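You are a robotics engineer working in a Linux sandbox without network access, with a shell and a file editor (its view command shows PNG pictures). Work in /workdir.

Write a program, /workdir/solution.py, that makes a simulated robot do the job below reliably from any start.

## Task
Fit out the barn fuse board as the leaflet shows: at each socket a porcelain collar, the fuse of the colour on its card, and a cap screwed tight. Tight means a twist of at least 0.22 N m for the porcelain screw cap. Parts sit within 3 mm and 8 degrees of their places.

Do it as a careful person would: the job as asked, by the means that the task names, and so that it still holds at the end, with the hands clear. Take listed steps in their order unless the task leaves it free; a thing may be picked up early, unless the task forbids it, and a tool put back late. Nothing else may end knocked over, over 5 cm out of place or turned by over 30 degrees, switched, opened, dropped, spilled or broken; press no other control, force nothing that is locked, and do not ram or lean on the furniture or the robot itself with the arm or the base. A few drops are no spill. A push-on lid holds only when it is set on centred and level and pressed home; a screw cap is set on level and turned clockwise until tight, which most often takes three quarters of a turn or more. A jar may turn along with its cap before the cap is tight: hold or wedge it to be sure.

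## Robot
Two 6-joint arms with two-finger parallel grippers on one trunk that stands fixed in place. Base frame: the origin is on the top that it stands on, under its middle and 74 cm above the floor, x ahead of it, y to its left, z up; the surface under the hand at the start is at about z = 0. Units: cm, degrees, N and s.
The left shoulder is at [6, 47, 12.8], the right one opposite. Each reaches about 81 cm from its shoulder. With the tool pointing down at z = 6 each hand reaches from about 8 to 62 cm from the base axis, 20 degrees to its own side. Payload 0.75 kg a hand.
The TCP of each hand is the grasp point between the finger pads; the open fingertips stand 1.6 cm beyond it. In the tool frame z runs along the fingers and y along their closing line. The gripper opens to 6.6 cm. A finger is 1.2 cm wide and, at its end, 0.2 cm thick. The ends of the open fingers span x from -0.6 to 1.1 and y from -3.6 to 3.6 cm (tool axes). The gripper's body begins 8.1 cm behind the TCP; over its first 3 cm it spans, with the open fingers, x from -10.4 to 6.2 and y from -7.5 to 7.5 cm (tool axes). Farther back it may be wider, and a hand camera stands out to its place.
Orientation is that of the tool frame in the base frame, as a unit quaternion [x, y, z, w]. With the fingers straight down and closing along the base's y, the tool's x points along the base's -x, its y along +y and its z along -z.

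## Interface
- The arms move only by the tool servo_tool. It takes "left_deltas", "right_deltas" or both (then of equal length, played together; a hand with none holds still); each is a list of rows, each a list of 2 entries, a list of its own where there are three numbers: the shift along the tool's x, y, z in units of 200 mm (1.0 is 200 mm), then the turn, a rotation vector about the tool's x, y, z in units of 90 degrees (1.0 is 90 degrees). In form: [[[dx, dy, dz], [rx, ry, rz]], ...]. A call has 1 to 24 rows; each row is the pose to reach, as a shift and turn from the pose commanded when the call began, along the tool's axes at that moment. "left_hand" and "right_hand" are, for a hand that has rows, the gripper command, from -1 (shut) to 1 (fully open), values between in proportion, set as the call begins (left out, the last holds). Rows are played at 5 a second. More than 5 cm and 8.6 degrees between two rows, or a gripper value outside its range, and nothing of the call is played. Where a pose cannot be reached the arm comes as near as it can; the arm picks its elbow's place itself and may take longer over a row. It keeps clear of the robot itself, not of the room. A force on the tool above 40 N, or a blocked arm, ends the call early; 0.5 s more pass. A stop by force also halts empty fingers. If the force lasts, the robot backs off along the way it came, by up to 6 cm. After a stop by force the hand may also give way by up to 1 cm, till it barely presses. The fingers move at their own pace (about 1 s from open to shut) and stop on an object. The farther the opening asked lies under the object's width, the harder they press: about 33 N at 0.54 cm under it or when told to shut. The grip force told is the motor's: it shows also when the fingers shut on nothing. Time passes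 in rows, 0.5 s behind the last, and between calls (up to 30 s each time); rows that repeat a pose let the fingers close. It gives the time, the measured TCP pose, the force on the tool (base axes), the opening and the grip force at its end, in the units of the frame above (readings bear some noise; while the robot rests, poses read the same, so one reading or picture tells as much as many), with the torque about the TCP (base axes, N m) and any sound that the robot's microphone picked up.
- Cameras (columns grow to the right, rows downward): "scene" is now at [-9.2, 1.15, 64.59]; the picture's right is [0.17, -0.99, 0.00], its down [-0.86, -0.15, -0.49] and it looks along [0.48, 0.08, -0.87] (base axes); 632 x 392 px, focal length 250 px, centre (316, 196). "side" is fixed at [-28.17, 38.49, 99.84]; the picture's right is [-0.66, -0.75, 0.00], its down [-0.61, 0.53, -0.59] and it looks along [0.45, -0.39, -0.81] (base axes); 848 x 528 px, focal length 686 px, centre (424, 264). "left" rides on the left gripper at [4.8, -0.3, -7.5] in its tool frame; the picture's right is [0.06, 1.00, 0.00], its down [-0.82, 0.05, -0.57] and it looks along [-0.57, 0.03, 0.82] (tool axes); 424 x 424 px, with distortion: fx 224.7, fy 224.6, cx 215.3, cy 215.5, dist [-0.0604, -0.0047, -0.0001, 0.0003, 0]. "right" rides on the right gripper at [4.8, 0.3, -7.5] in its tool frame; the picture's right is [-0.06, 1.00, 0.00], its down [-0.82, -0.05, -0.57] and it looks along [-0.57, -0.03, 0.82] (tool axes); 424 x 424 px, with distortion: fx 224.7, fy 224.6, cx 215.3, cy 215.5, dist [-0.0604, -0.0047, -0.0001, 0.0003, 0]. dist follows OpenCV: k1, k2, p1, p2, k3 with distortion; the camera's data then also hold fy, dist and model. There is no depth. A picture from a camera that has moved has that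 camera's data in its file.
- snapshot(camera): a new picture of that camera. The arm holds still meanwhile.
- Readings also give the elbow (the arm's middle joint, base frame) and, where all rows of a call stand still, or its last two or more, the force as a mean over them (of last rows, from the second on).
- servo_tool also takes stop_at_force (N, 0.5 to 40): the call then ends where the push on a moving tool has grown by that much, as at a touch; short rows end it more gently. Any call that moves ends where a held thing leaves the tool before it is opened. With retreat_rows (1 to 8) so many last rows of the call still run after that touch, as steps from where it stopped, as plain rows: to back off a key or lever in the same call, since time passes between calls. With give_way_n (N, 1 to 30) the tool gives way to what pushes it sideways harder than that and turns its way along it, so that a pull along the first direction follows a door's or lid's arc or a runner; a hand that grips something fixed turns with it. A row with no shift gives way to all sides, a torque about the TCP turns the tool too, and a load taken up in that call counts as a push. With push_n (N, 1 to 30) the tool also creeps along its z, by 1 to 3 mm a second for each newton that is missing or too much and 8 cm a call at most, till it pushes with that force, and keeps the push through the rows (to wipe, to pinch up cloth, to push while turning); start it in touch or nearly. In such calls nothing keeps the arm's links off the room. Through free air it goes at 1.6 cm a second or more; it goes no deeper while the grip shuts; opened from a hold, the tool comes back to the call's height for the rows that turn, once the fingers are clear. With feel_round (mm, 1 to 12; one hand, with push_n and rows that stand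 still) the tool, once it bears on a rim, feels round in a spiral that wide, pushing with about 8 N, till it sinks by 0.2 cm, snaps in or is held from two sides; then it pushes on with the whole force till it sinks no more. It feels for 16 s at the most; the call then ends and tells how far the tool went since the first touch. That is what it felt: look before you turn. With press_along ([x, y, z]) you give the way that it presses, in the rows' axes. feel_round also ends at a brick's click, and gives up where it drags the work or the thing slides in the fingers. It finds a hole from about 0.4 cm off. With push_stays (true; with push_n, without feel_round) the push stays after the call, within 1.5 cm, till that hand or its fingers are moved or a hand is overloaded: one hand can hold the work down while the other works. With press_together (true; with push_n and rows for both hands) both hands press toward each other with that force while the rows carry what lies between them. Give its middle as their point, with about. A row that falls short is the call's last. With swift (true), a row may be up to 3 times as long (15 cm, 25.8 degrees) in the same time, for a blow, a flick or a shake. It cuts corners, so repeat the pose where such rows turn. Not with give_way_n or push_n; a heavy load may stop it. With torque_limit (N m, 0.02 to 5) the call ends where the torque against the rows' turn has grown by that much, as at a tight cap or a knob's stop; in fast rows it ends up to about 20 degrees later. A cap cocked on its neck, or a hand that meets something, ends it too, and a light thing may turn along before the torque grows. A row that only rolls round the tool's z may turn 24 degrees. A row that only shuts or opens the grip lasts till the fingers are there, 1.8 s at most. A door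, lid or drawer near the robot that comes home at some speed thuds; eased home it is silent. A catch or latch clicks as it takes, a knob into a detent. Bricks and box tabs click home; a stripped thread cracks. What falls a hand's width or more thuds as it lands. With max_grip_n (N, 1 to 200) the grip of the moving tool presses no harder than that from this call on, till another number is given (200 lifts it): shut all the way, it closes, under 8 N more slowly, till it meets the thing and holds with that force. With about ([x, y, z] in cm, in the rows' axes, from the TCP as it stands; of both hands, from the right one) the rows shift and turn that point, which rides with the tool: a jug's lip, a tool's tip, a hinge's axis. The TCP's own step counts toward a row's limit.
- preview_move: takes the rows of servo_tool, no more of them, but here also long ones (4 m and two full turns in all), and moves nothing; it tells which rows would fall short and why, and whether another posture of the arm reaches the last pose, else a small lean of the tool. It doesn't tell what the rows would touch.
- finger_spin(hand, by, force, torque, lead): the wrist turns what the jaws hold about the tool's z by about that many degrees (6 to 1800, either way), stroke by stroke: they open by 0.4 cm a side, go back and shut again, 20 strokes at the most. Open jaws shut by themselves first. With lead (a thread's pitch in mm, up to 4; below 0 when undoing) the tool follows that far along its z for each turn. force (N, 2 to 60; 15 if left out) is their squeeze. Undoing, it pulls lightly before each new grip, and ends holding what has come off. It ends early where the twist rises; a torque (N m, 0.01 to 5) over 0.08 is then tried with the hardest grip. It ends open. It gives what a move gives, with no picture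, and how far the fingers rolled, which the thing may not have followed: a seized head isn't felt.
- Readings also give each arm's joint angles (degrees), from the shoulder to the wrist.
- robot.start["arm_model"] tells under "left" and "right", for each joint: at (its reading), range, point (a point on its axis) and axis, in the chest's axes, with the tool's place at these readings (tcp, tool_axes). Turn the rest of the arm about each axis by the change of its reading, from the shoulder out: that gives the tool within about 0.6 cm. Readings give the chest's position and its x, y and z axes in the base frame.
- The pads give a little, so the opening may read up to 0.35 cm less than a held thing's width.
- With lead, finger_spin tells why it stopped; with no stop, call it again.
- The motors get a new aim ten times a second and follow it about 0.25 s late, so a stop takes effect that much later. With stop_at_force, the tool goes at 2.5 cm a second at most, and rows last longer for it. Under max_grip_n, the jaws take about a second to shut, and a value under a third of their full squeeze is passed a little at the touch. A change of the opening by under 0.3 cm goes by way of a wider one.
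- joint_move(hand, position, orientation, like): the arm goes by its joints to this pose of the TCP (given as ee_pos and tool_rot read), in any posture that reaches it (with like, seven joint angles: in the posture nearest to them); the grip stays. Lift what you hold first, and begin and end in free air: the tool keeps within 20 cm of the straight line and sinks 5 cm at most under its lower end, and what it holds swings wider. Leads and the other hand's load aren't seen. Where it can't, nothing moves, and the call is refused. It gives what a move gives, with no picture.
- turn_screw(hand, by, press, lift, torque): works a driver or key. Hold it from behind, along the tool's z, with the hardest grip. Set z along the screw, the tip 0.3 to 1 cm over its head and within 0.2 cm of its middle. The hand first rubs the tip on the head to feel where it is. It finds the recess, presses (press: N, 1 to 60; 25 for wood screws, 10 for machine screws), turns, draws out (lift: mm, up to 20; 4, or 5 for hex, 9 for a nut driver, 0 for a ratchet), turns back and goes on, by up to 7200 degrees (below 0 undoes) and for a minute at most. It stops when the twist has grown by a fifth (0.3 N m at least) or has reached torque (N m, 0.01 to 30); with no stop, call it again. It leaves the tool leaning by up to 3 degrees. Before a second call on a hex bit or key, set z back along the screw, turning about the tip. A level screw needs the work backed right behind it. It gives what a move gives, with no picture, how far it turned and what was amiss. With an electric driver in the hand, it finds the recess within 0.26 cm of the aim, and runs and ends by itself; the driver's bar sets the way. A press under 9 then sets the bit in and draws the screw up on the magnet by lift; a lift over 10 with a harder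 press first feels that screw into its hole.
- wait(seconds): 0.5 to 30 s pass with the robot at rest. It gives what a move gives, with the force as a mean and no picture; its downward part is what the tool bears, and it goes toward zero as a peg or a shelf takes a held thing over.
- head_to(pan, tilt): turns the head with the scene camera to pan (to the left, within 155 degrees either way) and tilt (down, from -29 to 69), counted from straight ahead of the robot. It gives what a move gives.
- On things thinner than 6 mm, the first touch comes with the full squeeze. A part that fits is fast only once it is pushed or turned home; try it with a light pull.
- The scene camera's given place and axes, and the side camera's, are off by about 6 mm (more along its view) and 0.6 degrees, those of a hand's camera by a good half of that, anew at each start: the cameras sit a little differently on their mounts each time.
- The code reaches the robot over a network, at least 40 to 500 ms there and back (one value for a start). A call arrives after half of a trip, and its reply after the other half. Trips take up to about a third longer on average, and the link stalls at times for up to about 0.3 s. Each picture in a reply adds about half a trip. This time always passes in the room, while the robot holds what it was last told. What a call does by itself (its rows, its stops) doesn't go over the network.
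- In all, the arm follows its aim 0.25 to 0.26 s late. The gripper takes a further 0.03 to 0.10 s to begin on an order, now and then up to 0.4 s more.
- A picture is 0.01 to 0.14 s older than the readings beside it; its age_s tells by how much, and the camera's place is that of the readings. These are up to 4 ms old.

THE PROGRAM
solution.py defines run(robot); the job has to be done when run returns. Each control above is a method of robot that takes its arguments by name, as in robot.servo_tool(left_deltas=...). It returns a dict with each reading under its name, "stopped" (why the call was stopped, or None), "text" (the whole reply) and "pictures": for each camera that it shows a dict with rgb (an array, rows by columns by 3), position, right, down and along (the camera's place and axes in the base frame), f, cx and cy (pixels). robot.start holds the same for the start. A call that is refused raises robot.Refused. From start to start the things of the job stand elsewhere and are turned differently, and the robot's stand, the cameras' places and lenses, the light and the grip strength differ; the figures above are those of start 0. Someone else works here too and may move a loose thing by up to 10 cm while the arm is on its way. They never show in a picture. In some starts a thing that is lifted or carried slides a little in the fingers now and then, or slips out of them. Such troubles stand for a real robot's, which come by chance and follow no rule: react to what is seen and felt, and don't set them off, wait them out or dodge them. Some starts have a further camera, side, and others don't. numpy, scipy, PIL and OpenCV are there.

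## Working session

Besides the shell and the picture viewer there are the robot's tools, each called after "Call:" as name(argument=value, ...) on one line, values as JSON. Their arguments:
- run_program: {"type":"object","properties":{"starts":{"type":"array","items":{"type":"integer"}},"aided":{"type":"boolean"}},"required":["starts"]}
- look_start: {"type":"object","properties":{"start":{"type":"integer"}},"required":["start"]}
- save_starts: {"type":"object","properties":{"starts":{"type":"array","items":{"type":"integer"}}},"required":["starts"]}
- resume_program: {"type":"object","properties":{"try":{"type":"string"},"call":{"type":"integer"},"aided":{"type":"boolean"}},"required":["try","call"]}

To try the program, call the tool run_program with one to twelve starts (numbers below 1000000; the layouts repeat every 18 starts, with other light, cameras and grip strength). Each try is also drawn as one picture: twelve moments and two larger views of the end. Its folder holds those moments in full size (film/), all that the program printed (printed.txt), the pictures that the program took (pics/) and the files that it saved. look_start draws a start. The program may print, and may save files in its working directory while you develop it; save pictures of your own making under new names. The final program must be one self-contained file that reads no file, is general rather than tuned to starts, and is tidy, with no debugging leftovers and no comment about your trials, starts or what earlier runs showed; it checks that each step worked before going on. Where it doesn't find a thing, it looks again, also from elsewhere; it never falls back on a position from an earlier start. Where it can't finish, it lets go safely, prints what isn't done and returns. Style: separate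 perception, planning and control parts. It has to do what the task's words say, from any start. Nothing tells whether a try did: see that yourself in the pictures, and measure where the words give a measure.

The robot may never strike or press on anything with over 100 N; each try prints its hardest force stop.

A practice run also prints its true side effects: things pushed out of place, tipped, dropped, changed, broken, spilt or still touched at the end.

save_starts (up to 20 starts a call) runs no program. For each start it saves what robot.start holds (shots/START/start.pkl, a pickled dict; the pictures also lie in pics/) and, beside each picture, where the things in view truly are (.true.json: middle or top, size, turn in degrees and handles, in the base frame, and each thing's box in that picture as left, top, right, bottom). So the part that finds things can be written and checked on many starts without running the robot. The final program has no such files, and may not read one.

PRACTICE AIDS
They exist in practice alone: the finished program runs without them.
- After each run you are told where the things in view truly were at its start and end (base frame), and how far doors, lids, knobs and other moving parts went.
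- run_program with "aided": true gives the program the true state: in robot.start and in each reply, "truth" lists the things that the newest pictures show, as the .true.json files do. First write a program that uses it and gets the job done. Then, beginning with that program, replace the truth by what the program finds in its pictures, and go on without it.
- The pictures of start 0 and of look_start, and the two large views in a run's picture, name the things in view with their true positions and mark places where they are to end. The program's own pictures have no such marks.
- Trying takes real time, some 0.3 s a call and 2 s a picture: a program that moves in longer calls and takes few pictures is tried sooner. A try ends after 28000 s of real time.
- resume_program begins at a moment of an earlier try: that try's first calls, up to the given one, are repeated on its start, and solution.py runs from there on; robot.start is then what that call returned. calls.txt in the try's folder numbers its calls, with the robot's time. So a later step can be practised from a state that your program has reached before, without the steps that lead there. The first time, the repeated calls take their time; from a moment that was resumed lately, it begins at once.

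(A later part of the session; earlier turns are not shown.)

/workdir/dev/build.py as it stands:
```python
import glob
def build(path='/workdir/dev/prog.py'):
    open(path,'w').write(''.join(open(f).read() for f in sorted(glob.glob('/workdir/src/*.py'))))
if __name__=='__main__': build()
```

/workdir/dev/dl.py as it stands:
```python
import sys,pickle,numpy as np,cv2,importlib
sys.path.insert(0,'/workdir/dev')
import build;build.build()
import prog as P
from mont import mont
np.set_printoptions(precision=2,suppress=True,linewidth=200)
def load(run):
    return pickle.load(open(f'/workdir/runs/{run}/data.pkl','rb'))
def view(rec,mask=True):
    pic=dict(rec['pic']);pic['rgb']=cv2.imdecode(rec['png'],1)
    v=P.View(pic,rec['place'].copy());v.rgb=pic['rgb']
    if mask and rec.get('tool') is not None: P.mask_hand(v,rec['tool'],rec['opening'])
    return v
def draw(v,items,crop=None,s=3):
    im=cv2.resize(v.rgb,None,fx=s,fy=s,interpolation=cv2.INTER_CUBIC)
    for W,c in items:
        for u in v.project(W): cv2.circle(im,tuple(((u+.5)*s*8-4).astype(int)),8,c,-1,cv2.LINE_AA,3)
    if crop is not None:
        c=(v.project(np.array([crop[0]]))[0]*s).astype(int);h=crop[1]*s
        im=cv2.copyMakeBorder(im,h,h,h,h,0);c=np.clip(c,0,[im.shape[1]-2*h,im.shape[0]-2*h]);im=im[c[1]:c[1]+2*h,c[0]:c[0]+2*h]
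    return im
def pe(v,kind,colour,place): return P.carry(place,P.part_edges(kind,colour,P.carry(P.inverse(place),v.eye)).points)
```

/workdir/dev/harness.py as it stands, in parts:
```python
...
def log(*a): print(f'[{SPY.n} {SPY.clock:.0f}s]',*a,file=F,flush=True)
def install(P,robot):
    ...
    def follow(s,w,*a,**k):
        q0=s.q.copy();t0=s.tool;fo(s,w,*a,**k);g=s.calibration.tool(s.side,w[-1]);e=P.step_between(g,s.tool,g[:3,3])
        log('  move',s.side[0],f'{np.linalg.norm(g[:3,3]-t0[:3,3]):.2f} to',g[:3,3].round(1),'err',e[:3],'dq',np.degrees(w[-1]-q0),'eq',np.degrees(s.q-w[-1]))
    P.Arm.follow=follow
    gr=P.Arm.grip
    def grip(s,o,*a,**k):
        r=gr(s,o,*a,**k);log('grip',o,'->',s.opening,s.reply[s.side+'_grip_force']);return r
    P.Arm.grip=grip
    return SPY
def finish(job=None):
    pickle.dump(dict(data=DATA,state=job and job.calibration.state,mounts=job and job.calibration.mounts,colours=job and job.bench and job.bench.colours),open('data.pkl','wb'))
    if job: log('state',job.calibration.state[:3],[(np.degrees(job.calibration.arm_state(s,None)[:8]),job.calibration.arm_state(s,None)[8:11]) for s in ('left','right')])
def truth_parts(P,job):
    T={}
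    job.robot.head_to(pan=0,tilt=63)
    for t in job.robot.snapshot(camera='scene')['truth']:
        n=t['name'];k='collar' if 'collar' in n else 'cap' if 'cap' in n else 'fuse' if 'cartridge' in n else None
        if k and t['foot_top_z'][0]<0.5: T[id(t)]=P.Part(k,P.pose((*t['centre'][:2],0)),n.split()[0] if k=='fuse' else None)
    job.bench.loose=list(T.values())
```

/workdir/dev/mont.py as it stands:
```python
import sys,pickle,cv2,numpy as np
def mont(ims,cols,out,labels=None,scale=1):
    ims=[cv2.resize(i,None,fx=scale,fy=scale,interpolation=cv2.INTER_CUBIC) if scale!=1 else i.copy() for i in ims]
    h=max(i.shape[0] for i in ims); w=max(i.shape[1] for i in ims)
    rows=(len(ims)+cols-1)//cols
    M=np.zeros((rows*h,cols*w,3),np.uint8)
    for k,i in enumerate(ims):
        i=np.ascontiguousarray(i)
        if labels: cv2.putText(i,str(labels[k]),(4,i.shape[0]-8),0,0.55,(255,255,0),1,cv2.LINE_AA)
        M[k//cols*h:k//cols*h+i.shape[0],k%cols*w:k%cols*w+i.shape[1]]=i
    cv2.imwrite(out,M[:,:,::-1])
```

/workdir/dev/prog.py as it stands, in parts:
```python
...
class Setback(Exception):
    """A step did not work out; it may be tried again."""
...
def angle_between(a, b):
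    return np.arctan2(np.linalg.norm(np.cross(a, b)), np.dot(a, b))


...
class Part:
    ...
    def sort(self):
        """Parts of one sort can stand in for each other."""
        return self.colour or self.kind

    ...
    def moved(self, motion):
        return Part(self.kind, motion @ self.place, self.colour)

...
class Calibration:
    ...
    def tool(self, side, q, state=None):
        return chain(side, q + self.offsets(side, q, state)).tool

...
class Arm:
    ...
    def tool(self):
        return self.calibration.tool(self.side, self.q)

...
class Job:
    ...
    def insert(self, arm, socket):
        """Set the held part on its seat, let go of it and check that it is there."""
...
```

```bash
            else:
                raise Setback("the wrist does not turn")
        return False

    # Going through the job

    def recover(self):
        """Get the hand empty and clear of things after a setback, and look over the bench again."""
        arm = self.busy
        if arm:
            arm.grip(0 if arm.held else min(FULL_OPENING, arm.opening + 1.2))
            if arm.held and not arm.holds(arm.held.kind):
                arm.held = None
            self.lift(arm, max(1.0, 13 - arm.tool[2, 3]))
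            if arm.held:
                here = arm.tool[:2, 3]
                spots = self.planner.free_spots(arm.held, lambda spots: np.linalg.norm(spots - here, axis=1))
                self.put_down(arm, itertools.islice(spots, 25))
        self.survey()

    def attempt(self, step, *arguments):
        for _ in range(TRIES):
            try:
                step(*arguments)
                return
            except Setback as setback:
                print(f"Setback: {setback}.")
            self.recover()

    def work(self):
        bench = self.bench
        for index, kind in enumerate(KINDS):
            self.survey()
            supply = np.mean([part.place[1, 3] for part in bench.loose if part.kind == kind] or [0])
            for socket in sorted(SOCKETS, key=lambda socket: -abs(bench.socket(socket)[1, 3] - supply)):
                if len(bench.fitted[socket]) == index:
                    self.attempt(self.fit, kind, socket)
                if "cap" in bench.fitted[socket]:
                    self.attempt(self.tighten, socket)

    def undone(self):
        if self.bench is None:
            return ["the whole board"]
        lacking = [f"the {kind} at the {self.bench.colours[socket]} card"
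                   for socket in SOCKETS for kind in KINDS if kind not in self.bench.fitted[socket]]
        return lacking + [f"tightening at the {self.bench.colours[socket]} card"
                          for socket in SOCKETS if socket not in self.bench.tight]


def run(robot):
    job = Job(robot)
    try:
        job.prepare()
        job.work()
        job.park()
    except (Setback, robot.Refused) as trouble:
        print(f"Given up: {trouble}.")
    undone = job.undone()
    print("Not done: " + "; ".join(undone) if undone else "All four sockets are fitted out and their caps are tight.")
E
python - <<'E'
s=open('/workdir/src/b_shapes.py').read()
s=s.replace('''    def solid(self):''','''    def moved(self, motion):
        return Part(self.kind, motion @ self.place, self.colour)

    def solid(self):''')
open('/workdir/src/b_shapes.py','w').write(s)
s=open('/workdir/src/e_planning.py').read()
s=s.replace('''    def screwing(self''','''    def pick_for_spot(self, part, spot):
        return self.best_pick(part, lambda side, grip: self.spot_stances(side, part, grip, spot))

    def screwing(self''')
s=s.replace("first = self.best_pick(part, lambda side, grip: self.spot_stances(side, part, grip, spot))","first = self.pick_for_spot(part, spot)")
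s=s.replace('''    def free_spots(''','''    def on_cap(self, plan, cap, rise):
        """Joint readings with the wrist's axis through the cap, at the start of a stroke."""
        turn = turn_onto(-UP, plan.axis) @ pointing_down()
        tool = pose(cap.middle + UP * (grip_on("cap", 0)[2, 3] - HEIGHT["cap"] / 2 + rise), turn)
        q = joints_for(plan.side, tool)
        if q is None:
            raise Setback(f"the {plan.side} arm cannot reach the cap")
        return np.r_[(q - self.calibration.offsets(plan.side, q))[:5], plan.first]

    def free_spots(''')
open('/workdir/src/e_planning.py','w').write(s)
E
cd dev && time python - <<'E'
from scenes import *
for s,v,T,b in scenes():
    F=P.find_loose_parts(v,b);parts,ok=P.surest_parts(F,b.wanted());out=[];bad={}
    for sc,p in F:
        key=p.colour or p.kind;t=[t for t in T if (key if p.colour else {'cap':'screw cap','collar':'collar'}[key]) in t['name']]
        d=min([np.linalg.norm(p.place[:2,3]-x['centre'][:2]) for x in t] or [99])
        if d>3.2: bad[key]=max(bad.get(key,0),round(float(sc),1))
        if p in parts: out.append(f"{key[:3]}{sc:.1f}{'' if d<3.2 else '!!'}")
    print(s,ok,len(parts),' '.join(sorted(out)),'|',{k[:3]:x for k,x in bad.items() if x>0.5})
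E
```

```text
0 True 12 blu3.1 cap1.6 cap1.6 cap1.6 cap1.6 col1.7 col1.7 col1.8 col1.9 gre3.5 red2.0 yel1.9 | {'cap': 0.7, 'col': 0.9}
1 False 12 blu2.5 cap1.5 cap1.6 cap1.6 cap1.6 col0.5 col0.6!! col1.8 col1.9 gre2.9 red1.2 yel1.5 | {'cap': 1.1, 'col': 0.6, 'red': 0.8}
2 True 12 blu3.3 cap1.5 cap1.6 cap1.6 cap1.6 col1.6 col1.6 col1.7 col1.8 gre3.5 red2.1 yel1.9 | {'cap': 0.8, 'red': 0.9, 'yel': 0.7}
3 True 12 blu3.9 cap1.6 cap1.6 cap1.6 cap1.6 col1.5 col1.7 col1.7 col1.7 gre6.8 red2.2 yel1.5 | {'cap': 0.7}
4 True 12 blu4.2 cap1.6 cap1.6 cap1.6 cap1.6 col1.7 col1.7 col1.7 col1.8 gre4.9 red2.0 yel1.5 | {'cap': 0.6, 'col': 0.6, 'yel': 1.0}
4 True 12 blu3.8 cap1.6 cap1.6 cap1.6 cap1.6 col1.7 col1.7 col1.8 col1.9 gre5.1 red1.9 yel1.5 | {'cap': 0.6, 'col': 0.7}
4 True 12 blu4.2 cap1.6 cap1.6 cap1.6 cap1.6 col1.6 col1.7 col1.8 col1.8 gre4.7 red1.9 yel1.6 | {'cap': 0.6, 'col': 0.7}
5 True 12 blu3.2 cap1.6 cap1.6 cap1.6 cap1.6 col1.7 col1.7 col1.8 col1.8 gre4.3 red1.8 yel1.3 | {'cap': 0.6, 'col': 0.7, 'red': 0.8, 'yel': 0.7}
6 True 12 blu1.7 cap1.6 cap1.6 cap1.6 cap1.6 col1.6 col1.6 col1.7 col1.7 gre2.8 red2.2 yel1.6 | {'cap': 0.7, 'red': 1.2, 'yel': 0.9}
6 True 12 blu1.9 cap1.6 cap1.6 cap1.6 cap1.6 col1.6 col1.6 col1.7 col1.7 gre2.8 red1.9 yel1.7 | {'cap': 0.7, 'red': 0.8, 'yel': 1.1}
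6 True 12 blu1.6 cap1.5 cap1.6 cap1.6 cap1.6 col1.5 col1.5 col1.6 col1.6 gre2.8 red1.7 yel1.7 | {'cap': 0.7, 'red': 0.6, 'yel': 1.3}
7 True 12 blu3.3 cap1.5 cap1.6 cap1.6 cap1.6 col1.6 col1.7 col1.7 col1.7 gre4.4 red1.9 yel1.7 | {'cap': 0.6, 'red': 0.8, 'yel': 0.8}
8 True 12 blu2.9 cap1.5 cap1.5 cap1.6 cap1.6 col1.6 col1.6 col1.7 col1.7 gre5.6 red1.9 yel1.8 | {'cap': 0.6, 'red': 0.9, 'yel': 0.9}
9 True 12 blu3.3 cap1.6 cap1.6 cap1.6 cap1.6 col1.7 col1.8 col1.8 col1.9 gre5.2 red2.3 yel2.1 | {'cap': 0.6, 'col': 0.7}
10 True 12 blu2.4 cap1.6 cap1.6 cap1.6 cap1.6 col1.5 col1.6 col1.7 col1.7 gre3.1 red1.8 yel1.5 | {'cap': 0.6}
11 False 12 blu2.0 cap1.5 cap1.6 cap1.6 cap1.6 col1.8 col1.9 col1.9 col1.9 gre1.0 red1.9 yel1.3 | {'red': 0.7, 'yel': 0.7}
12 True 12 blu2.1 cap1.5 cap1.6 cap1.6 cap1.6 col1.7 col1.7 col1.7 col1.7 gre1.6 red2.0 yel1.9 | {'cap': 0.6, 'red': 0.7, 'yel': 0.6}
13 True 12 blu3.2 cap1.5 cap1.6 cap1.6 cap1.6 col1.6 col1.7 col1.7 col1.8 gre3.0 red2.1 yel1.3 | {'cap': 0.6, 'gre': 0.6}
13 True 12 blu3.1 cap1.6 cap1.6 cap1.6 cap1.6 col1.5 col1.6 col1.6 col1.7 gre3.3 red2.0 yel1.2 | {'cap': 0.6, 'gre': 0.8}
13 True 12 blu3.0 cap1.6 cap1.6 cap1.6 cap1.6 col1.6 col1.6 col1.6 col1.7 gre3.1 red1.9 yel1.2 | {'cap': 0.6, 'gre': 0.6}
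14 True 12 blu2.4 cap1.5 cap1.6 cap1.6 cap1.6 col1.9 col1.9 col1.9 col2.0 gre1.3 red1.7 yel1.3 | {'cap': 0.7, 'red': 0.6}
15 True 12 blu2.4 cap1.6 cap1.6 cap1.6 cap1.6 col1.7 col1.8 col1.8 col1.9 gre1.1 red2.0 yel1.3 | {'cap': 0.6, 'col': 0.7, 'red': 1.1, 'yel': 1.0}
16 True 12 blu3.0 cap1.6 cap1.6 cap1.6 cap1.6 col1.5 col1.6 col1.6 col1.8 gre4.8 red2.1 yel1.6 | {'cap': 0.7, 'gre': 0.6, 'red': 0.7}
16 True 12 blu3.3 cap1.6 cap1.6 cap1.6 cap1.6 col1.6 col1.6 col1.7 col1.7 gre5.1 red2.0 yel1.7 | {'cap': 0.6, 'red': 0.6}
16 True 12 blu3.7 cap1.6 cap1.6 cap1.6 cap1.6 col1.6 col1.7 col1.7 col1.7 gre5.0 red2.0 yel1.8 | {'cap': 0.6, 'red': 0.6}
17 False 12 blu3.3 cap0.6!! cap1.6 cap1.6 cap1.6 col1.0 col1.8 col1.8 col1.9 gre2.1 red1.8 yel2.0 | {'cap': 1.0, 'col': 0.6, 'red': 0.6, 'yel': 0.9}
real	1m41.148s
user	1m43.844s
sys	0m3.384s
```

```bash
cd /workdir && python - <<'E'
s=open('dev/harness.py').read()
s=s[:s.index('def truth_parts')]
s=s.replace("    return SPY\n","""    se=P.Setback.__init__
    def sinit(s,*a):
        se(s,*a);log('SETBACK',a,[f.name for f in traceback.extract_stack()[-5:-1]])
    P.Setback.__init__=sinit
    def wrap(cls,name,after=None):
        f=getattr(cls,name)
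        def g(s,*a,**k):
            if after is None: log('STEP',name,*[(str(x),x.place[:3,3].round(1)) if isinstance(x,P.Part) else getattr(x,'side',x) for x in a if not callable(x) and not isinstance(x,np.ndarray)])
            r=f(s,*a,**k)
            if after: log(name.upper(),*after(s,a,r))
            return r
        setattr(cls,name,g)
    for n in ('fit','pick','insert','tighten','recover','survey'): wrap(P.Job,n)
    def tr(p):
        T=[t for t in SPY.truth or [] if {'cap':'screw cap','fuse':'cartridge','collar':'collar'}[p.kind] in t['name']]
        t=min(T,key=lambda t:np.linalg.norm(p.middle-t['centre']),default=None);return t and (t['centre'],t.get('tilt'))
    tilt=lambda pl:np.degrees(pl[:2,2]).round(1)
    wrap(P.Job,'put_down',lambda s,a,r:(r.place[:3,3],))
    wrap(P.Job,'survey',lambda s,a,r:([(p.sort[:3],*p.place[:2,3].round().astype(int).tolist()) for p in s.bench.loose],))
    wrap(P.Job,'see_fitted',lambda s,a,r:(str(a[2]),r[:3,3],tilt(r),tr(a[2])))
    wrap(P.Job,'see_held',lambda s,a,r:(str(a[0].held),a[0].held.place[:3,3],tilt(a[0].held.place),'world',a[0].held.moved(a[0].tool).middle,tilt(a[0].tool@a[0].held.place),tr(a[0].held.moved(a[0].tool))))
    wrap(P.Job,'press_in',lambda s,a,r:(r,round(a[2],2),(a[0].tool@a[0].held.place)[:3,3]-a[1][:3,3],a[0].reply[a[0].side+'_contact_force']))
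    wrap(P.Arm,'roll',lambda s,a,r:(r,round(np.degrees(s.q[5])),s.tool[:3,3],s.reply[s.side+'_contact_force'],round(s.twist,2)))
    wrap(P.Job,'turn_cap',lambda s,a,r:(r,round(np.degrees(a[0].q[5]),1),round(a[0].twist,2)))
    wrap(P.Planner,'pick_for_socket',lambda s,a,r:(str(a[0]),r and (r.side,round(r.cost,1),round(np.degrees(P.angle_between(r.tool[:3,2],-P.UP))))))
    ji=P.Job.__init__
    def jinit(s,r):
        ji(s,r);CUR['job']=s
    P.Job.__init__=jinit
    sv=P.Job.scene_view
    def scene_view(s,head):
        v=sv(s,head);DATA.append(dict(n=SPY.n,side='scene',place=v.place.copy(),pic={k:x for k,x in v.pic.items() if k!='rgb'},png=cv2.imencode('.png',v.pic['rgb'])[1],fits=[],truth=SPY.truth,held=None,caller='scene'));return v
    P.Job.scene_view=scene_view
    return SPY
""")
s+='''def main(P,robot):
    r=install(P,robot)
    try: P.run(r)
    except Exception: log(traceback.format_exc());print(traceback.format_exc()[-500:])
    finish(CUR.get('job'))
'''
open('dev/harness.py','w').write(s)
E
cat > dev/stub.py <<'E'
import sys; sys.path.insert(0,'/workdir/dev')
import prog as P, harness as H
def run(robot): H.main(P,robot)
E
cp dev/stub.py solution.py; python dev/build.py; python -m pyflakes dev/prog.py
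```

```text
python3.13: No module named pyflakes
```

Call:
run_program(starts=[0,4,13,16], aided=true)

```text
start 0: the program ran to its end; ended at 2776 s after 1158 calls; force stops 0; side effects: none; picture: runs/012_start0/film.png
truly, at the start (base frame, cm): porcelain collar middle [22.1, 27.5, 0.6], turned 155.0 degrees; green fuse cartridge middle [29.3, 35.2, 2.5], turned -118.0 degrees; porcelain collar middle [29.4, 48.4, 0.6], turned -122.0 degrees; blue fuse cartridge middle [6.2, 15.4, 2.5], turned 2.0 degrees; porcelain collar middle [34.4, 25.3, 0.6], turned -100.0 degrees; red fuse cartridge middle [29.2, -13.0, 2.5], turned 155.0 degrees; porcelain collar middle [47.6, 31.0, 0.6], turned 138.0 degrees; yellow fuse cartridge middle [12.7, -1.3, 2.5], turned -42.0 degrees; porcelain screw cap middle [16.3, -18.1, 1.7], turned -143.0 degrees; porcelain screw cap middle [8.7, -26.5, 1.7], turned -92.0 degrees; porcelain screw cap middle [24.0, -20.0, 1.7], turned 73.0 degrees; porcelain screw cap middle [16.6, -34.0, 1.7], turned 83.0 degrees; fuse block middle [11.5, 18.0, 1.1], turned -90.0 degrees
truly, at the end (base frame, cm): porcelain collar middle [25.0, -6.1, 4.8], turned 177.0 degrees; green fuse cartridge middle [25.0, 16.1, 4.7], turned -86.0 degrees; porcelain collar middle [25.0, 1.3, 4.8], turned 151.0 degrees; blue fuse cartridge middle [25.0, 8.7, 4.7], turned 32.0 degrees; porcelain collar middle [25.0, 8.6, 4.8], turned -128.0 degrees; red fuse cartridge middle [25.0, 1.3, 4.7], turned 94.0 degrees; porcelain collar middle [25.1, 16.1, 4.8], turned 138.0 degrees; yellow fuse cartridge middle [12.7, -1.3, 2.5], turned -42.0 degrees; porcelain screw cap middle [25.0, 16.1, 6.7], turned -44.0 degrees; porcelain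 screw cap middle [25.0, 1.3, 6.1], turned -33.0 degrees; porcelain screw cap middle [25.0, 8.7, 5.9], turned 18.0 degrees; porcelain screw cap middle [16.6, -34.0, 1.7], turned 83.0 degrees; fuse block middle [11.5, 18.0, 1.1], turned -90.0 degrees
Setback: the collar is not on its seat.
Setback: the collar does not go onto its socket.
Setback: the collar does not go onto its socket.
Setback: the collar does not go onto its socket.
Setback: the collar does not go onto its socket.
Setback: the cap is not seen at its socket.
Setback: the cap is not seen at its socket.
Setback: the cap is not seen at its socket.
Setback: the cap is not seen at its socket.
Setback: the cap is not seen at its socket.
Setback: the cap is not seen at its socket.
Setback: the cap is not seen at its socket.
Setback: the cap is not seen at its socket.
Setback: the cap is not seen at its socket.
Setback: the cap is not seen at its socket.
Not done: the collar at the yellow card; the fuse at the yellow card; the cap at the yellow card; tightening at the green card; tightening at the red card; tightening at the yellow card

start 4: the program ran to its end; ended at 594 s after 314 calls; force stops 0; side effects: none; picture: runs/012_start4/film.png
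truly, at the start (base frame, cm): porcelain collar middle [18.8, 31.7, 0.6], turned 132.0 degrees; green fuse cartridge middle [2.2, -20.9, 2.5], turned -3.0 degrees; porcelain collar middle [25.4, 43.2, 0.6], turned 129.0 degrees; blue fuse cartridge middle [31.9, -0.4, 2.5], turned -76.0 degrees; porcelain collar middle [30.5, 23.5, 0.6], turned 98.0 degrees; red fuse cartridge middle [-1.7, 19.6, 2.5], turned 136.0 degrees; porcelain collar middle [28.3, 32.7, 0.6], turned -70.0 degrees; yellow fuse cartridge middle [41.0, 30.1, 2.5], turned 119.0 degrees; porcelain screw cap middle [12.4, -13.7, 1.7], turned -115.0 degrees; porcelain screw cap middle [7.7, -27.3, 1.7], turned 3.0 degrees; porcelain screw cap middle [20.1, -19.4, 1.7], turned 68.0 degrees; porcelain screw cap middle [31.0, -27.0, 1.7], turned 15.0 degrees; fuse board leaflet middle [48.4, 1.0, 13.3], turned -97.0 degrees; fuse block middle [11.5, 13.0, 1.1], turned -90.0 degrees
truly, at the end (base frame, cm): porcelain collar middle [25.0, 3.7, 4.8], turned 148.0 degrees; green fuse cartridge middle [6.3, -17.2, 1.1], turned -2.0 degrees; porcelain collar middle [25.0, 11.0, 4.8], turned 114.0 degrees; blue fuse cartridge middle [31.9, -0.4, 2.5], turned -76.0 degrees; porcelain collar middle [25.1, -11.1, 4.8], turned 98.0 degrees; red fuse cartridge middle [25.0, -3.7, 4.7], turned -133.0 degrees; porcelain collar middle [25.0, -3.8, 4.8], turned -54.0 degrees; yellow fuse cartridge middle [40.6, 30.0, 2.5], turned 135.0 degrees; porcelain screw cap middle [12.4, -13.7, 1.7], turned -115.0 degrees; porcelain screw cap middle [7.7, -27.3, 1.7], turned 3.0 degrees; porcelain screw cap middle [20.1, -19.4, 1.7], turned 68.0 degrees; porcelain screw cap middle [31.0, -27.0, 1.7], turned 15.0 degrees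; fuse block middle [11.5, 13.0, 1.1], turned -90.0 degrees
Setback: the yellow fuse cannot be set on its socket as it is held.
Setback: the yellow fuse cannot be set on its socket as it is held.
Setback: the yellow fuse cannot be set on its socket as it is held.
Setback: the yellow fuse cannot be set on its socket as it is held.
Setback: the yellow fuse cannot be set on its socket as it is held.
Setback: the green fuse cannot be set on its socket as it is held.
Given up: the green fuse is not where it stood.
Not done: the fuse at the green card; the cap at the green card; the fuse at the blue card; the cap at the blue card; the cap at the red card; the fuse at the yellow card; the cap at the yellow card; tightening at the green card; tightening at the blue card; tightening at the red card; tightening at the yellow card

start 13: the program ran to its end; ended at 1350 s after 648 calls; force stops 0; side effects: none; picture: runs/012_start13/film.png
truly, at the start (base frame, cm): porcelain collar middle [35.0, 30.1, 0.6], turned 101.0 degrees; green fuse cartridge middle [-0.8, 10.8, 2.5], turned -105.0 degrees; porcelain collar middle [30.8, 38.4, 0.6], turned 37.0 degrees; blue fuse cartridge middle [19.3, 39.5, 2.5], turned 134.0 degrees; porcelain collar middle [41.1, 11.3, 0.6], turned 119.0 degrees; red fuse cartridge middle [19.5, -21.2, 2.5], turned -108.0 degrees; porcelain collar middle [46.1, 27.9, 0.6], turned -110.0 degrees; yellow fuse cartridge middle [6.6, 14.6, 2.5], turned -35.0 degrees; porcelain screw cap middle [8.5, -17.9, 1.7], turned -13.0 degrees; porcelain screw cap middle [13.0, -26.0, 1.7], turned -118.0 degrees; porcelain screw cap middle [27.5, -25.7, 1.7], turned 130.0 degrees; porcelain screw cap middle [35.9, -33.3, 1.7],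 turned 157.0 degrees; fuse block middle [16.5, 18.0, 1.1], turned -90.0 degrees
truly, at the end (base frame, cm): porcelain collar middle [30.0, 8.7, 4.8], turned 87.0 degrees; green fuse cartridge middle [30.0, 16.1, 4.7], turned -27.0 degrees; porcelain collar middle [30.0, 1.3, 4.8], turned 20.0 degrees; blue fuse cartridge middle [29.9, 8.7, 4.7], turned 163.0 degrees; porcelain collar middle [30.0, 16.0, 4.8], turned 150.0 degrees; red fuse cartridge middle [30.0, 1.3, 4.7], turned -168.0 degrees; porcelain collar middle [30.0, -6.2, 4.8], turned -110.0 degrees; yellow fuse cartridge middle [30.0, -6.1, 4.7], turned 24.0 degrees; porcelain screw cap middle [30.0, 16.1, 6.1], turned 178.0 degrees; porcelain screw cap middle [30.0, -6.1, 5.9], turned 171.0 degrees; porcelain screw cap middle [30.0, 1.3, 6.7], turned 135.0 degrees; porcelain screw cap middle [30.0, 8.7, 5.9], turned 159.0 degrees; fuse block middle [16.5, 18.0, 1.1], turned -90.0 degrees
Setback: the cap is not seen at its socket.
Setback: the cap is not seen at its socket.
Setback: the cap is not seen at its socket.
Setback: the cap is not seen at its socket.
Setback: the cap is not seen at its socket.
Setback: the cap is not seen at its socket.
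Setback: the cap is not seen at its socket.
Setback: the cap is not seen at its socket.
Setback: the cap is not seen at its socket.
Setback: the cap is not seen at its socket.
Setback: the cap is not seen at its socket.
Setback: the cap is not seen at its socket.
Setback: the cap is not seen at its socket.
Setback: the cap is not seen at its socket.
Setback: the cap is not seen at its socket.
Setback: the cap is not seen at its socket.
Setback: the cap is not seen at its socket.
Not done: tightening at the green card; tightening at the red card

start 16: the program ran to its end; ended at 1381 s after 648 calls; force stops 0; side effects: none; picture: runs/012_start16/film.png
truly, at the start (base frame, cm): porcelain collar middle [39.8, 22.1, 0.6], turned -6.0 degrees; green fuse cartridge middle [50.2, 1.7, 2.5], turned 81.0 degrees; porcelain collar middle [41.0, 30.5, 0.6], turned 90.0 degrees; blue fuse cartridge middle [29.2, 29.4, 2.5], turned -81.0 degrees; porcelain collar middle [49.0, 21.1, 0.6], turned 27.0 degrees; red fuse cartridge middle [22.9, -4.3, 2.5], turned 79.0 degrees; porcelain collar middle [51.2, 31.5, 0.6], turned -50.0 degrees; yellow fuse cartridge middle [16.3, 4.7, 2.5], turned 115.0 degrees; porcelain screw cap middle [24.5, -23.5, 1.7], turned -130.0 degrees; porcelain screw cap middle [19.3, -31.0, 1.7], turned 30.0 degrees; porcelain screw cap middle [35.4, -23.3, 1.7], turned 145.0 degrees; porcelain screw cap middle [37.9, -35.8, 1.7], turned 180.0 degrees; fuse block middle [26.5, 13.0, 1.1], turned -90.0 degrees
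truly, at the end (base frame, cm): porcelain collar middle [40.0, -3.8, 4.8], turned -22.0 degrees; green fuse cartridge middle [39.9, 11.1, 4.7], turned 111.0 degrees; porcelain collar middle [40.1, 3.7, 4.8], turned 74.0 degrees; blue fuse cartridge middle [40.0, 3.7, 4.7], turned -45.0 degrees; porcelain collar middle [40.0, -11.2, 4.8], turned 26.0 degrees; red fuse cartridge middle [39.9, -3.7, 4.7], turned 17.0 degrees; porcelain collar middle [40.0, 11.1, 4.8], turned -69.0 degrees; yellow fuse cartridge middle [40.0, -11.1, 4.7], turned 41.0 degrees; porcelain screw cap middle [40.0, -11.1, 5.9], turned 171.0 degrees; porcelain screw cap middle [40.0, -3.7, 5.9], turned -42.0 degrees; porcelain screw cap middle [40.0, 11.1, 5.9], turned 162.0 degrees; porcelain screw cap middle [40.0, 3.7, 6.4], turned -71.0 degrees; fuse block middle [26.5, 13.0, 1.1], turned -90.0 degrees
Setback: the cap is not seen at its socket.
Setback: the cap is not seen at its socket.
Setback: the cap is not seen at its socket.
Setback: the cap is not seen at its socket.
Setback: the cap is not seen at its socket.
Setback: the cap is not seen at its socket.
Setback: the cap is not seen at its socket.
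Setback: the cap is not seen at its socket.
Setback: the cap is not seen at its socket.
Setback: the cap is not seen at its socket.
Setback: the cap is not seen at its socket.
Setback: the cap is not seen at its socket.
Setback: the cap is not seen at its socket.
Not done: tightening at the blue card
```

```bash
cd /workdir; grep -E "SEE_FITTED|SETBACK" runs/012_start0/log.txt | cut -c1-140 | head -24; echo; grep -vE "move |fit |fingers|grip" runs/012_start4/log.txt | awk '/STEP fit fuse/{f=1} f' | cut -c1-190 | (head -14; echo ...; tail -22)
```

```text
[65 152s] SEE_FITTED collar [-0.13 -0.05  4.73] [-3.9  1.2] ([25.0, -6.1, 4.8], 0)
[65 152s] SETBACK ('the collar is not on its seat',) ['g', 'fit', 'g', 'insert']
[157 354s] SETBACK ('the collar does not go onto its socket',) ['g', 'fit', 'g', 'insert']
[253 571s] SETBACK ('the collar does not go onto its socket',) ['g', 'fit', 'g', 'insert']
[345 776s] SETBACK ('the collar does not go onto its socket',) ['g', 'fit', 'g', 'insert']
[440 991s] SETBACK ('the collar does not go onto its socket',) ['g', 'fit', 'g', 'insert']
[504 1138s] SEE_FITTED collar [-0.04 -0.01  4.14] [-1.4  0.7] ([25.0, 1.3, 4.8], 0)
[526 1175s] SEE_FITTED collar [-0.04 -0.01  4.15] [-1.6  0.7] ([25.0, 8.6, 4.8], 0)
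[548 1210s] SEE_FITTED collar [0.02 0.05 4.17] [-0.4  0.3] ([25.1, 16.1, 4.8], 0)
[600 1329s] SEE_FITTED red fuse [ 0.11 -0.33  2.15] [-2.6  3.9] ([25.0, 1.3, 4.7], 0)
[623 1369s] SEE_FITTED green fuse [-0.16 -0.35  2.27] [0.7 4.5] ([25.0, 16.1, 4.7], 0)
[646 1404s] SEE_FITTED blue fuse [0.03 0.09 2.23] [-1.9 -1.6] ([25.0, 8.6, 4.7], 0)
[701 1540s] SEE_FITTED cap [-0.11  0.05  5.29] [-0.8  0. ] ([25.0, 16.1, 7.0], 0)
[704 1548s] SEE_FITTED cap [ 0.02 -0.18  5.44] [-0.1 -1. ] ([25.0, 16.1, 7.0], 0)
[714 1575s] SETBACK ('the cap is not seen at its socket',) ['g', 'tighten', 'g', 'see_fitted']
[736 1644s] SETBACK ('the cap is not seen at its socket',) ['g', 'tighten', 'g', 'see_fitted']
[768 1745s] SETBACK ('the cap is not seen at its socket',) ['g', 'tighten', 'g', 'see_fitted']
[790 1819s] SETBACK ('the cap is not seen at its socket',) ['g', 'tighten', 'g', 'see_fitted']
[812 1891s] SETBACK ('the cap is not seen at its socket',) ['g', 'tighten', 'g', 'see_fitted']
[855 1999s] SEE_FITTED cap [-0.1  -0.02  5.26] [-0.9  0.1] ([25.0, 8.7, 7.0], 0)
[860 2016s] SEE_FITTED cap [-0.08 -0.    5.37] [-0.7  0.3] ([25.0, 8.7, 7.0], 0)
[872 2037s] SEE_FITTED cap [-0.08  0.05  5.19] [-1.2  0. ] ([25.0, 8.7, 6.9], 0)
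[881 2055s] SEE_FITTED cap [-0.06  0.04  4.99] [-0.7  0.2] ([25.0, 8.7, 6.7], 0)
[888 2069s] SEE_FITTED cap [-0.07  0.04  4.88] [-0.7  0.1] ([25.0, 8.7, 6.6], 0)

...
```

```bash
cd /workdir && python - <<'E'
import sys;sys.path.insert(0,'/workdir/dev')
from dl import *
import re
ims=[];lab=[]
for run in ('012_start0','012_start13','012_start16'):
    L=open(f'runs/{run}/log.txt').read()
    ns=[int(n) for n in re.findall(r"\[(\d+) \d+s\] SETBACK \('the (?:cap is not seen|collar is not on)",L)]
    for n in ns[:2]+ns[-2:]:
        im=cv2.imread(f'runs/{run}/ov/{n:04d}.jpg')[:,:,::-1];ims.append(im[130:560,220:650]);lab.append(f'{run} {n}')
mont(ims,4,'v/a.png',lab)
E
```

```text
(no output)
```

View /workdir/v/a.png

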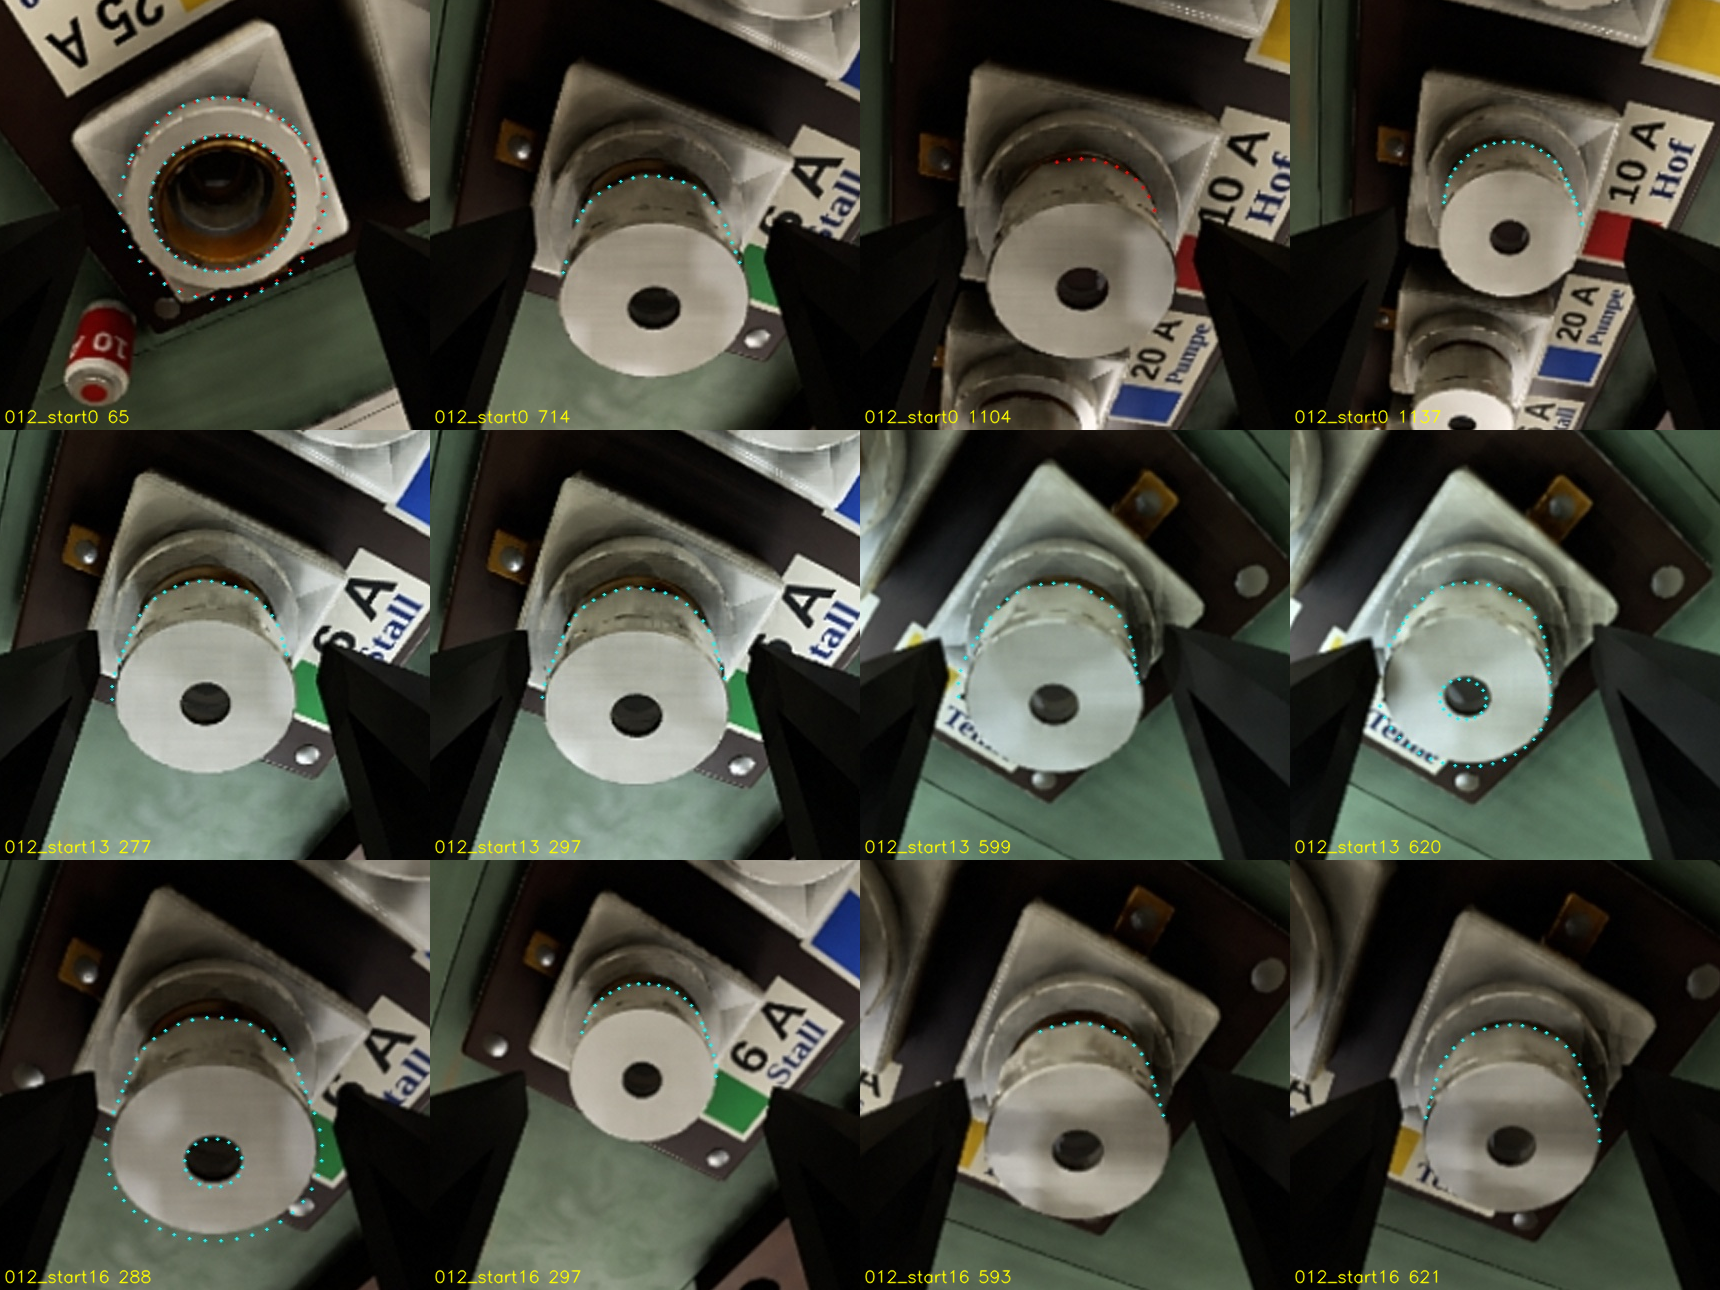

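```bash
cd /workdir && grep -vE "\]   move |\] fit |\] fingers|\] grip" runs/012_start4/log.txt | awk '/STEP fit fuse/{f=1} f' | cut -c1-170 | (head -9; ) ; echo ...;  grep -vE "\]   move |\] fit |\] fingers|\] grip" runs/012_start4/log.txt | tail -14 | cut -c1-170; echo; grep -E "ROLL|TURN_CAP|SEE_FITTED cap|REPLY|STEP tight" runs/012_start0/log.txt | sed -n '22,52p' | cut -c1-130
```

```text
[149 293s] STEP fit fuse 3
[149 293s] PICK_FOR_SOCKET yellow fuse ('left', np.float64(1.8), 12)
[149 293s] STEP pick ('yellow fuse', array([40.9, 30.1,  0. ]))
[149 293s] PICK_FOR_SOCKET yellow fuse ('left', np.float64(1.8), 12)
[158 312s] SEE_HELD yellow fuse [0.92 0.04 4.73] [-8.7 -0.7] world [40.81 30.38  5.84] [-2.7  1.1] ([41.0, 30.4, 5.9], 0)
[158 312s] STEP insert left 3
[158 312s] SETBACK ('the yellow fuse cannot be set on its socket as it is held',) ['g', 'fit', 'g', 'insert']
[158 312s] PRINT Setback: the yellow fuse cannot be set on its socket as it is held.
[158 312s] STEP recover
...
[290 550s] STEP fit fuse 0
[290 550s] PICK_FOR_SOCKET green fuse ('right', np.float64(1.7), 12)
[290 550s] STEP pick ('green fuse', array([  1.7, -21.3,   0. ]))
[290 550s] PICK_FOR_SOCKET green fuse ('right', np.float64(1.7), 12)
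[304 577s] SEE_HELD green fuse [ 0.96 -0.12  4.74] [-8.6  1.4] world [  2.06 -20.98   5.75] [-0.4 -3.7] ([2.3, -21.0, 5.8], 1)
[304 577s] STEP insert right 0
[304 577s] SETBACK ('the green fuse cannot be set on its socket as it is held',) ['g', 'fit', 'g', 'insert']
[304 577s] PRINT Setback: the green fuse cannot be set on its socket as it is held.
[304 577s] STEP recover
[308 584s] SEE_HELD green fuse [ 0.96 -0.12  4.74] [-8.5  1.4] world [  5.79 -19.62   5.86] [0.4 0.1] ([6.0, -19.6, 5.9], 3)
[314 594s] SETBACK ('the green fuse is not where it stood',) ['recover', 'g', 'put_down', 'see_standing']
[314 594s] PRINT Given up: the green fuse is not where it stood.
[314 594s] PRINT Not done: the fuse at the green card; the cap at the green card; the fuse at the blue card; the cap at the blue card; the cap at the red card; the fuse a
[314 594s] state [24.85 -0.05  0.  ] [(array([ 0.42,  0.37,  0.04, -0.66,  0.54,  0.33, -0.24,  0.29]), array([-0.19,  0.81,  0.2 ])), (array([-1.3 , -0.27,  0.9 ,  3.08,

[884 2064s] ROLL True 99 [24.93  8.92  8.21] [-2.0, 2.7, 1.7] 0.03
[884 2064s] TURN_CAP False 98.8 0.03
[887 2069s] ROLL True -45 [24.95  9.01  8.07] [-0.8, 3.0, -0.1] -0.03
[888 2069s] SEE_FITTED cap [-0.07  0.04  4.88] [-0.7  0.1] ([25.0, 8.7, 6.6], 0)
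[892 2080s] ROLL True 99 [24.93  8.91  8.16] [2.3, -4.2, -0.2] 0.05
[892 2080s] TURN_CAP False 98.8 0.05
[895 2085s] ROLL True -45 [24.99  8.73  8.49] [0.0, -2.0, -2.6] -0.01
[896 2085s] SEE_FITTED cap [-0.09  0.05  4.74] [-0.4 -0.1] ([25.0, 8.7, 6.5], 0)
[903 2098s] ROLL True 98 [25.02  8.97  8.03] [3.2, -4.7, 1.7] 0.02
[903 2098s] TURN_CAP False 98.4 0.02
[906 2103s] ROLL True -45 [24.78  9.04  7.94] [-0.5, 2.1, 0.2] 0.0
[907 2103s] SEE_FITTED cap [-0.1   0.05  4.58] [-0.6  0.1] ([25.0, 8.7, 6.3], 0)
[912 2115s] ROLL True 98 [24.88  8.9   7.91] [0.1, -1.5, -0.3] 0.07
[912 2115s] TURN_CAP False 98.3 0.07
[915 2120s] ROLL True -45 [24.94  8.98  7.96] [0.6, -0.3, -2.2] 0.01
[916 2120s] SEE_FITTED cap [-0.09  0.06  4.43] [-0.6  0.2] ([25.0, 8.7, 6.2], 0)
[920 2130s] ROLL True 98 [24.99  8.96  7.81] [0.1, 1.4, 0.4] 0.03
[920 2130s] TURN_CAP False 98.3 0.03
[923 2135s] ROLL True -44 [24.84  8.79  7.79] [0.0, -0.6, 0.9] 0.0
[924 2135s] SEE_FITTED cap [-0.06  0.04  4.32] [-0.8  0. ] ([25.0, 8.7, 6.0], 0)
[929 2145s] REPLY servo_tool stopped in row 7 (left hand): the torque grew by the amount asked; the commanded pose is now the meas
[929 2145s] ROLL False 51 [24.97  8.96  7.61] [1.3, 0.9, 1.4] -0.38
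[935 2153s] TURN_CAP True 51.6 0.47
[939 2157s] SEE_FITTED cap [ 0.09 -0.02  4.22] [0.4 0.8] ([25.0, 8.7, 5.9], 0)
[964 2201s] SEE_FITTED cap [-0.12 -0.    5.36] [-0.6  0.2] ([25.0, 1.3, 7.0], 0)
[964 2201s] STEP tighten 2
[969 2217s] SEE_FITTED cap [-0.02 -0.25  5.34] [-0.3 -0.9] ([25.0, 1.3, 7.0], 0)
[977 2239s] ROLL True 159 [25.2   1.33  8.42] [-1.5, 4.9, 5.5] -0.0
[977 2239s] TURN_CAP False 158.5 -0.0
[980 2246s] ROLL True -165 [25.07  1.23  7.86] [1.8, -4.2, 0.6] -0.03
[1010 2334s] STEP tighten 2
```

```bash
cd /workdir && awk '/^\[30[4-9] |^\[31[0-4] /' runs/012_start4/log.txt | cut -c1-175 | sed 's/ dq .*eq/ eq/' | grep -v PRINT; python - <<'E'
import sys;sys.path.insert(0,'/workdir/dev')
from dl import *
ims=[cv2.imread(f'runs/012_start4/ov/{n:04d}.jpg')[100:600,170:670,::-1] for n in (304,308,314)]
mont(ims,3,'v/a.png')
D=load('012_start4')['data'];print([t for t in D[-1]['truth'] if 'green' in t['name']])
E
```

```text
[304 577s] fit fit_part sup 0.97 n 67 [ 0.07 -0.12  0.18] [ 2.  -0.7  0. ]
[304 577s] SEE_HELD green fuse [ 0.96 -0.12  4.74] [-8.6  1.4] world [  2.06 -20.98   5.75] [-0.4 -3.7] ([2.3, -21.0, 5.8], 1)
[304 577s] STEP insert right 0
[304 577s] SETBACK ('the green fuse cannot be set on its socket as it is held',) ['g', 'fit', 'g', 'insert']
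[304 577s] STEP recover
[305 579s] grip 0 -> 2.05 32.7
[306 582s]   move r 4.88 to [  2.1 -20.8  13. ] err [-0.12 -0.12 -0.02] eq [ 0.42 -0.41  0.42 -0.19 -0.35  0.61]
[307 584s]   move r 6.43 to [  6.  -19.3   8.2] err [-0.06 -0.09 -0.07] eq [-0.1  -0.    0.14  0.41  0.03 -0.4 ]
[308 584s] fit fit_part sup 0.93 n 64 [ 0. -0.  0.] [ 0. -0.  0.]
[308 584s] SEE_HELD green fuse [ 0.96 -0.12  4.74] [-8.5  1.4] world [  5.79 -19.62   5.86] [0.4 0.1] ([6.0, -19.6, 5.9], 3)
[309 586s]   move r 2.96 to [  6.  -19.3   5.2] err [ 0.02 -0.01  0.07] eq [-0.07 -0.08 -0.1   0.05  0.24  0.05]
[310 588s]   move r 0.82 to [  6.  -19.3   4.5] err [0.12 0.25 0.29] eq [-0.21 -0.38 -0.21 -0.05 -0.13 -0.16]
[311 590s]   move r 0.03 to [  6.1 -19.    4.8] err [ 0.   -0.06 -0.03] eq [-0.02  0.    0.07  0.02  0.06 -0.51]
[312 592s] grip 3.4000000000000004 -> 3.41 0.0
[313 594s]   move r 2.60 to [  6.1 -19.1   7.4] err [-0.03  0.12  0.02] eq [-0.06  0.3  -0.34  0.23  0.22 -0.39]
[314 594s] SETBACK ('the green fuse is not where it stood',) ['recover', 'g', 'put_down', 'see_standing']
[314 594s] state [24.85 -0.05  0.  ] [(array([ 0.42,  0.37,  0.04, -0.66,  0.54,  0.33, -0.24,  0.29]), array([-0.19,  0.81,  0.2 ])), (array([-1.3 , -0.27,  0.9 ,  3.08, -0.1
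[{'name': 'green fuse cartridge', 'centre': [6.3, -17.2, 1.1], 'size': [2.2, 2.2, 5.0], 'yaw': -2.0, 'tilt': 90, 'foot_top_z': [-0.2, 2.4]}]
```

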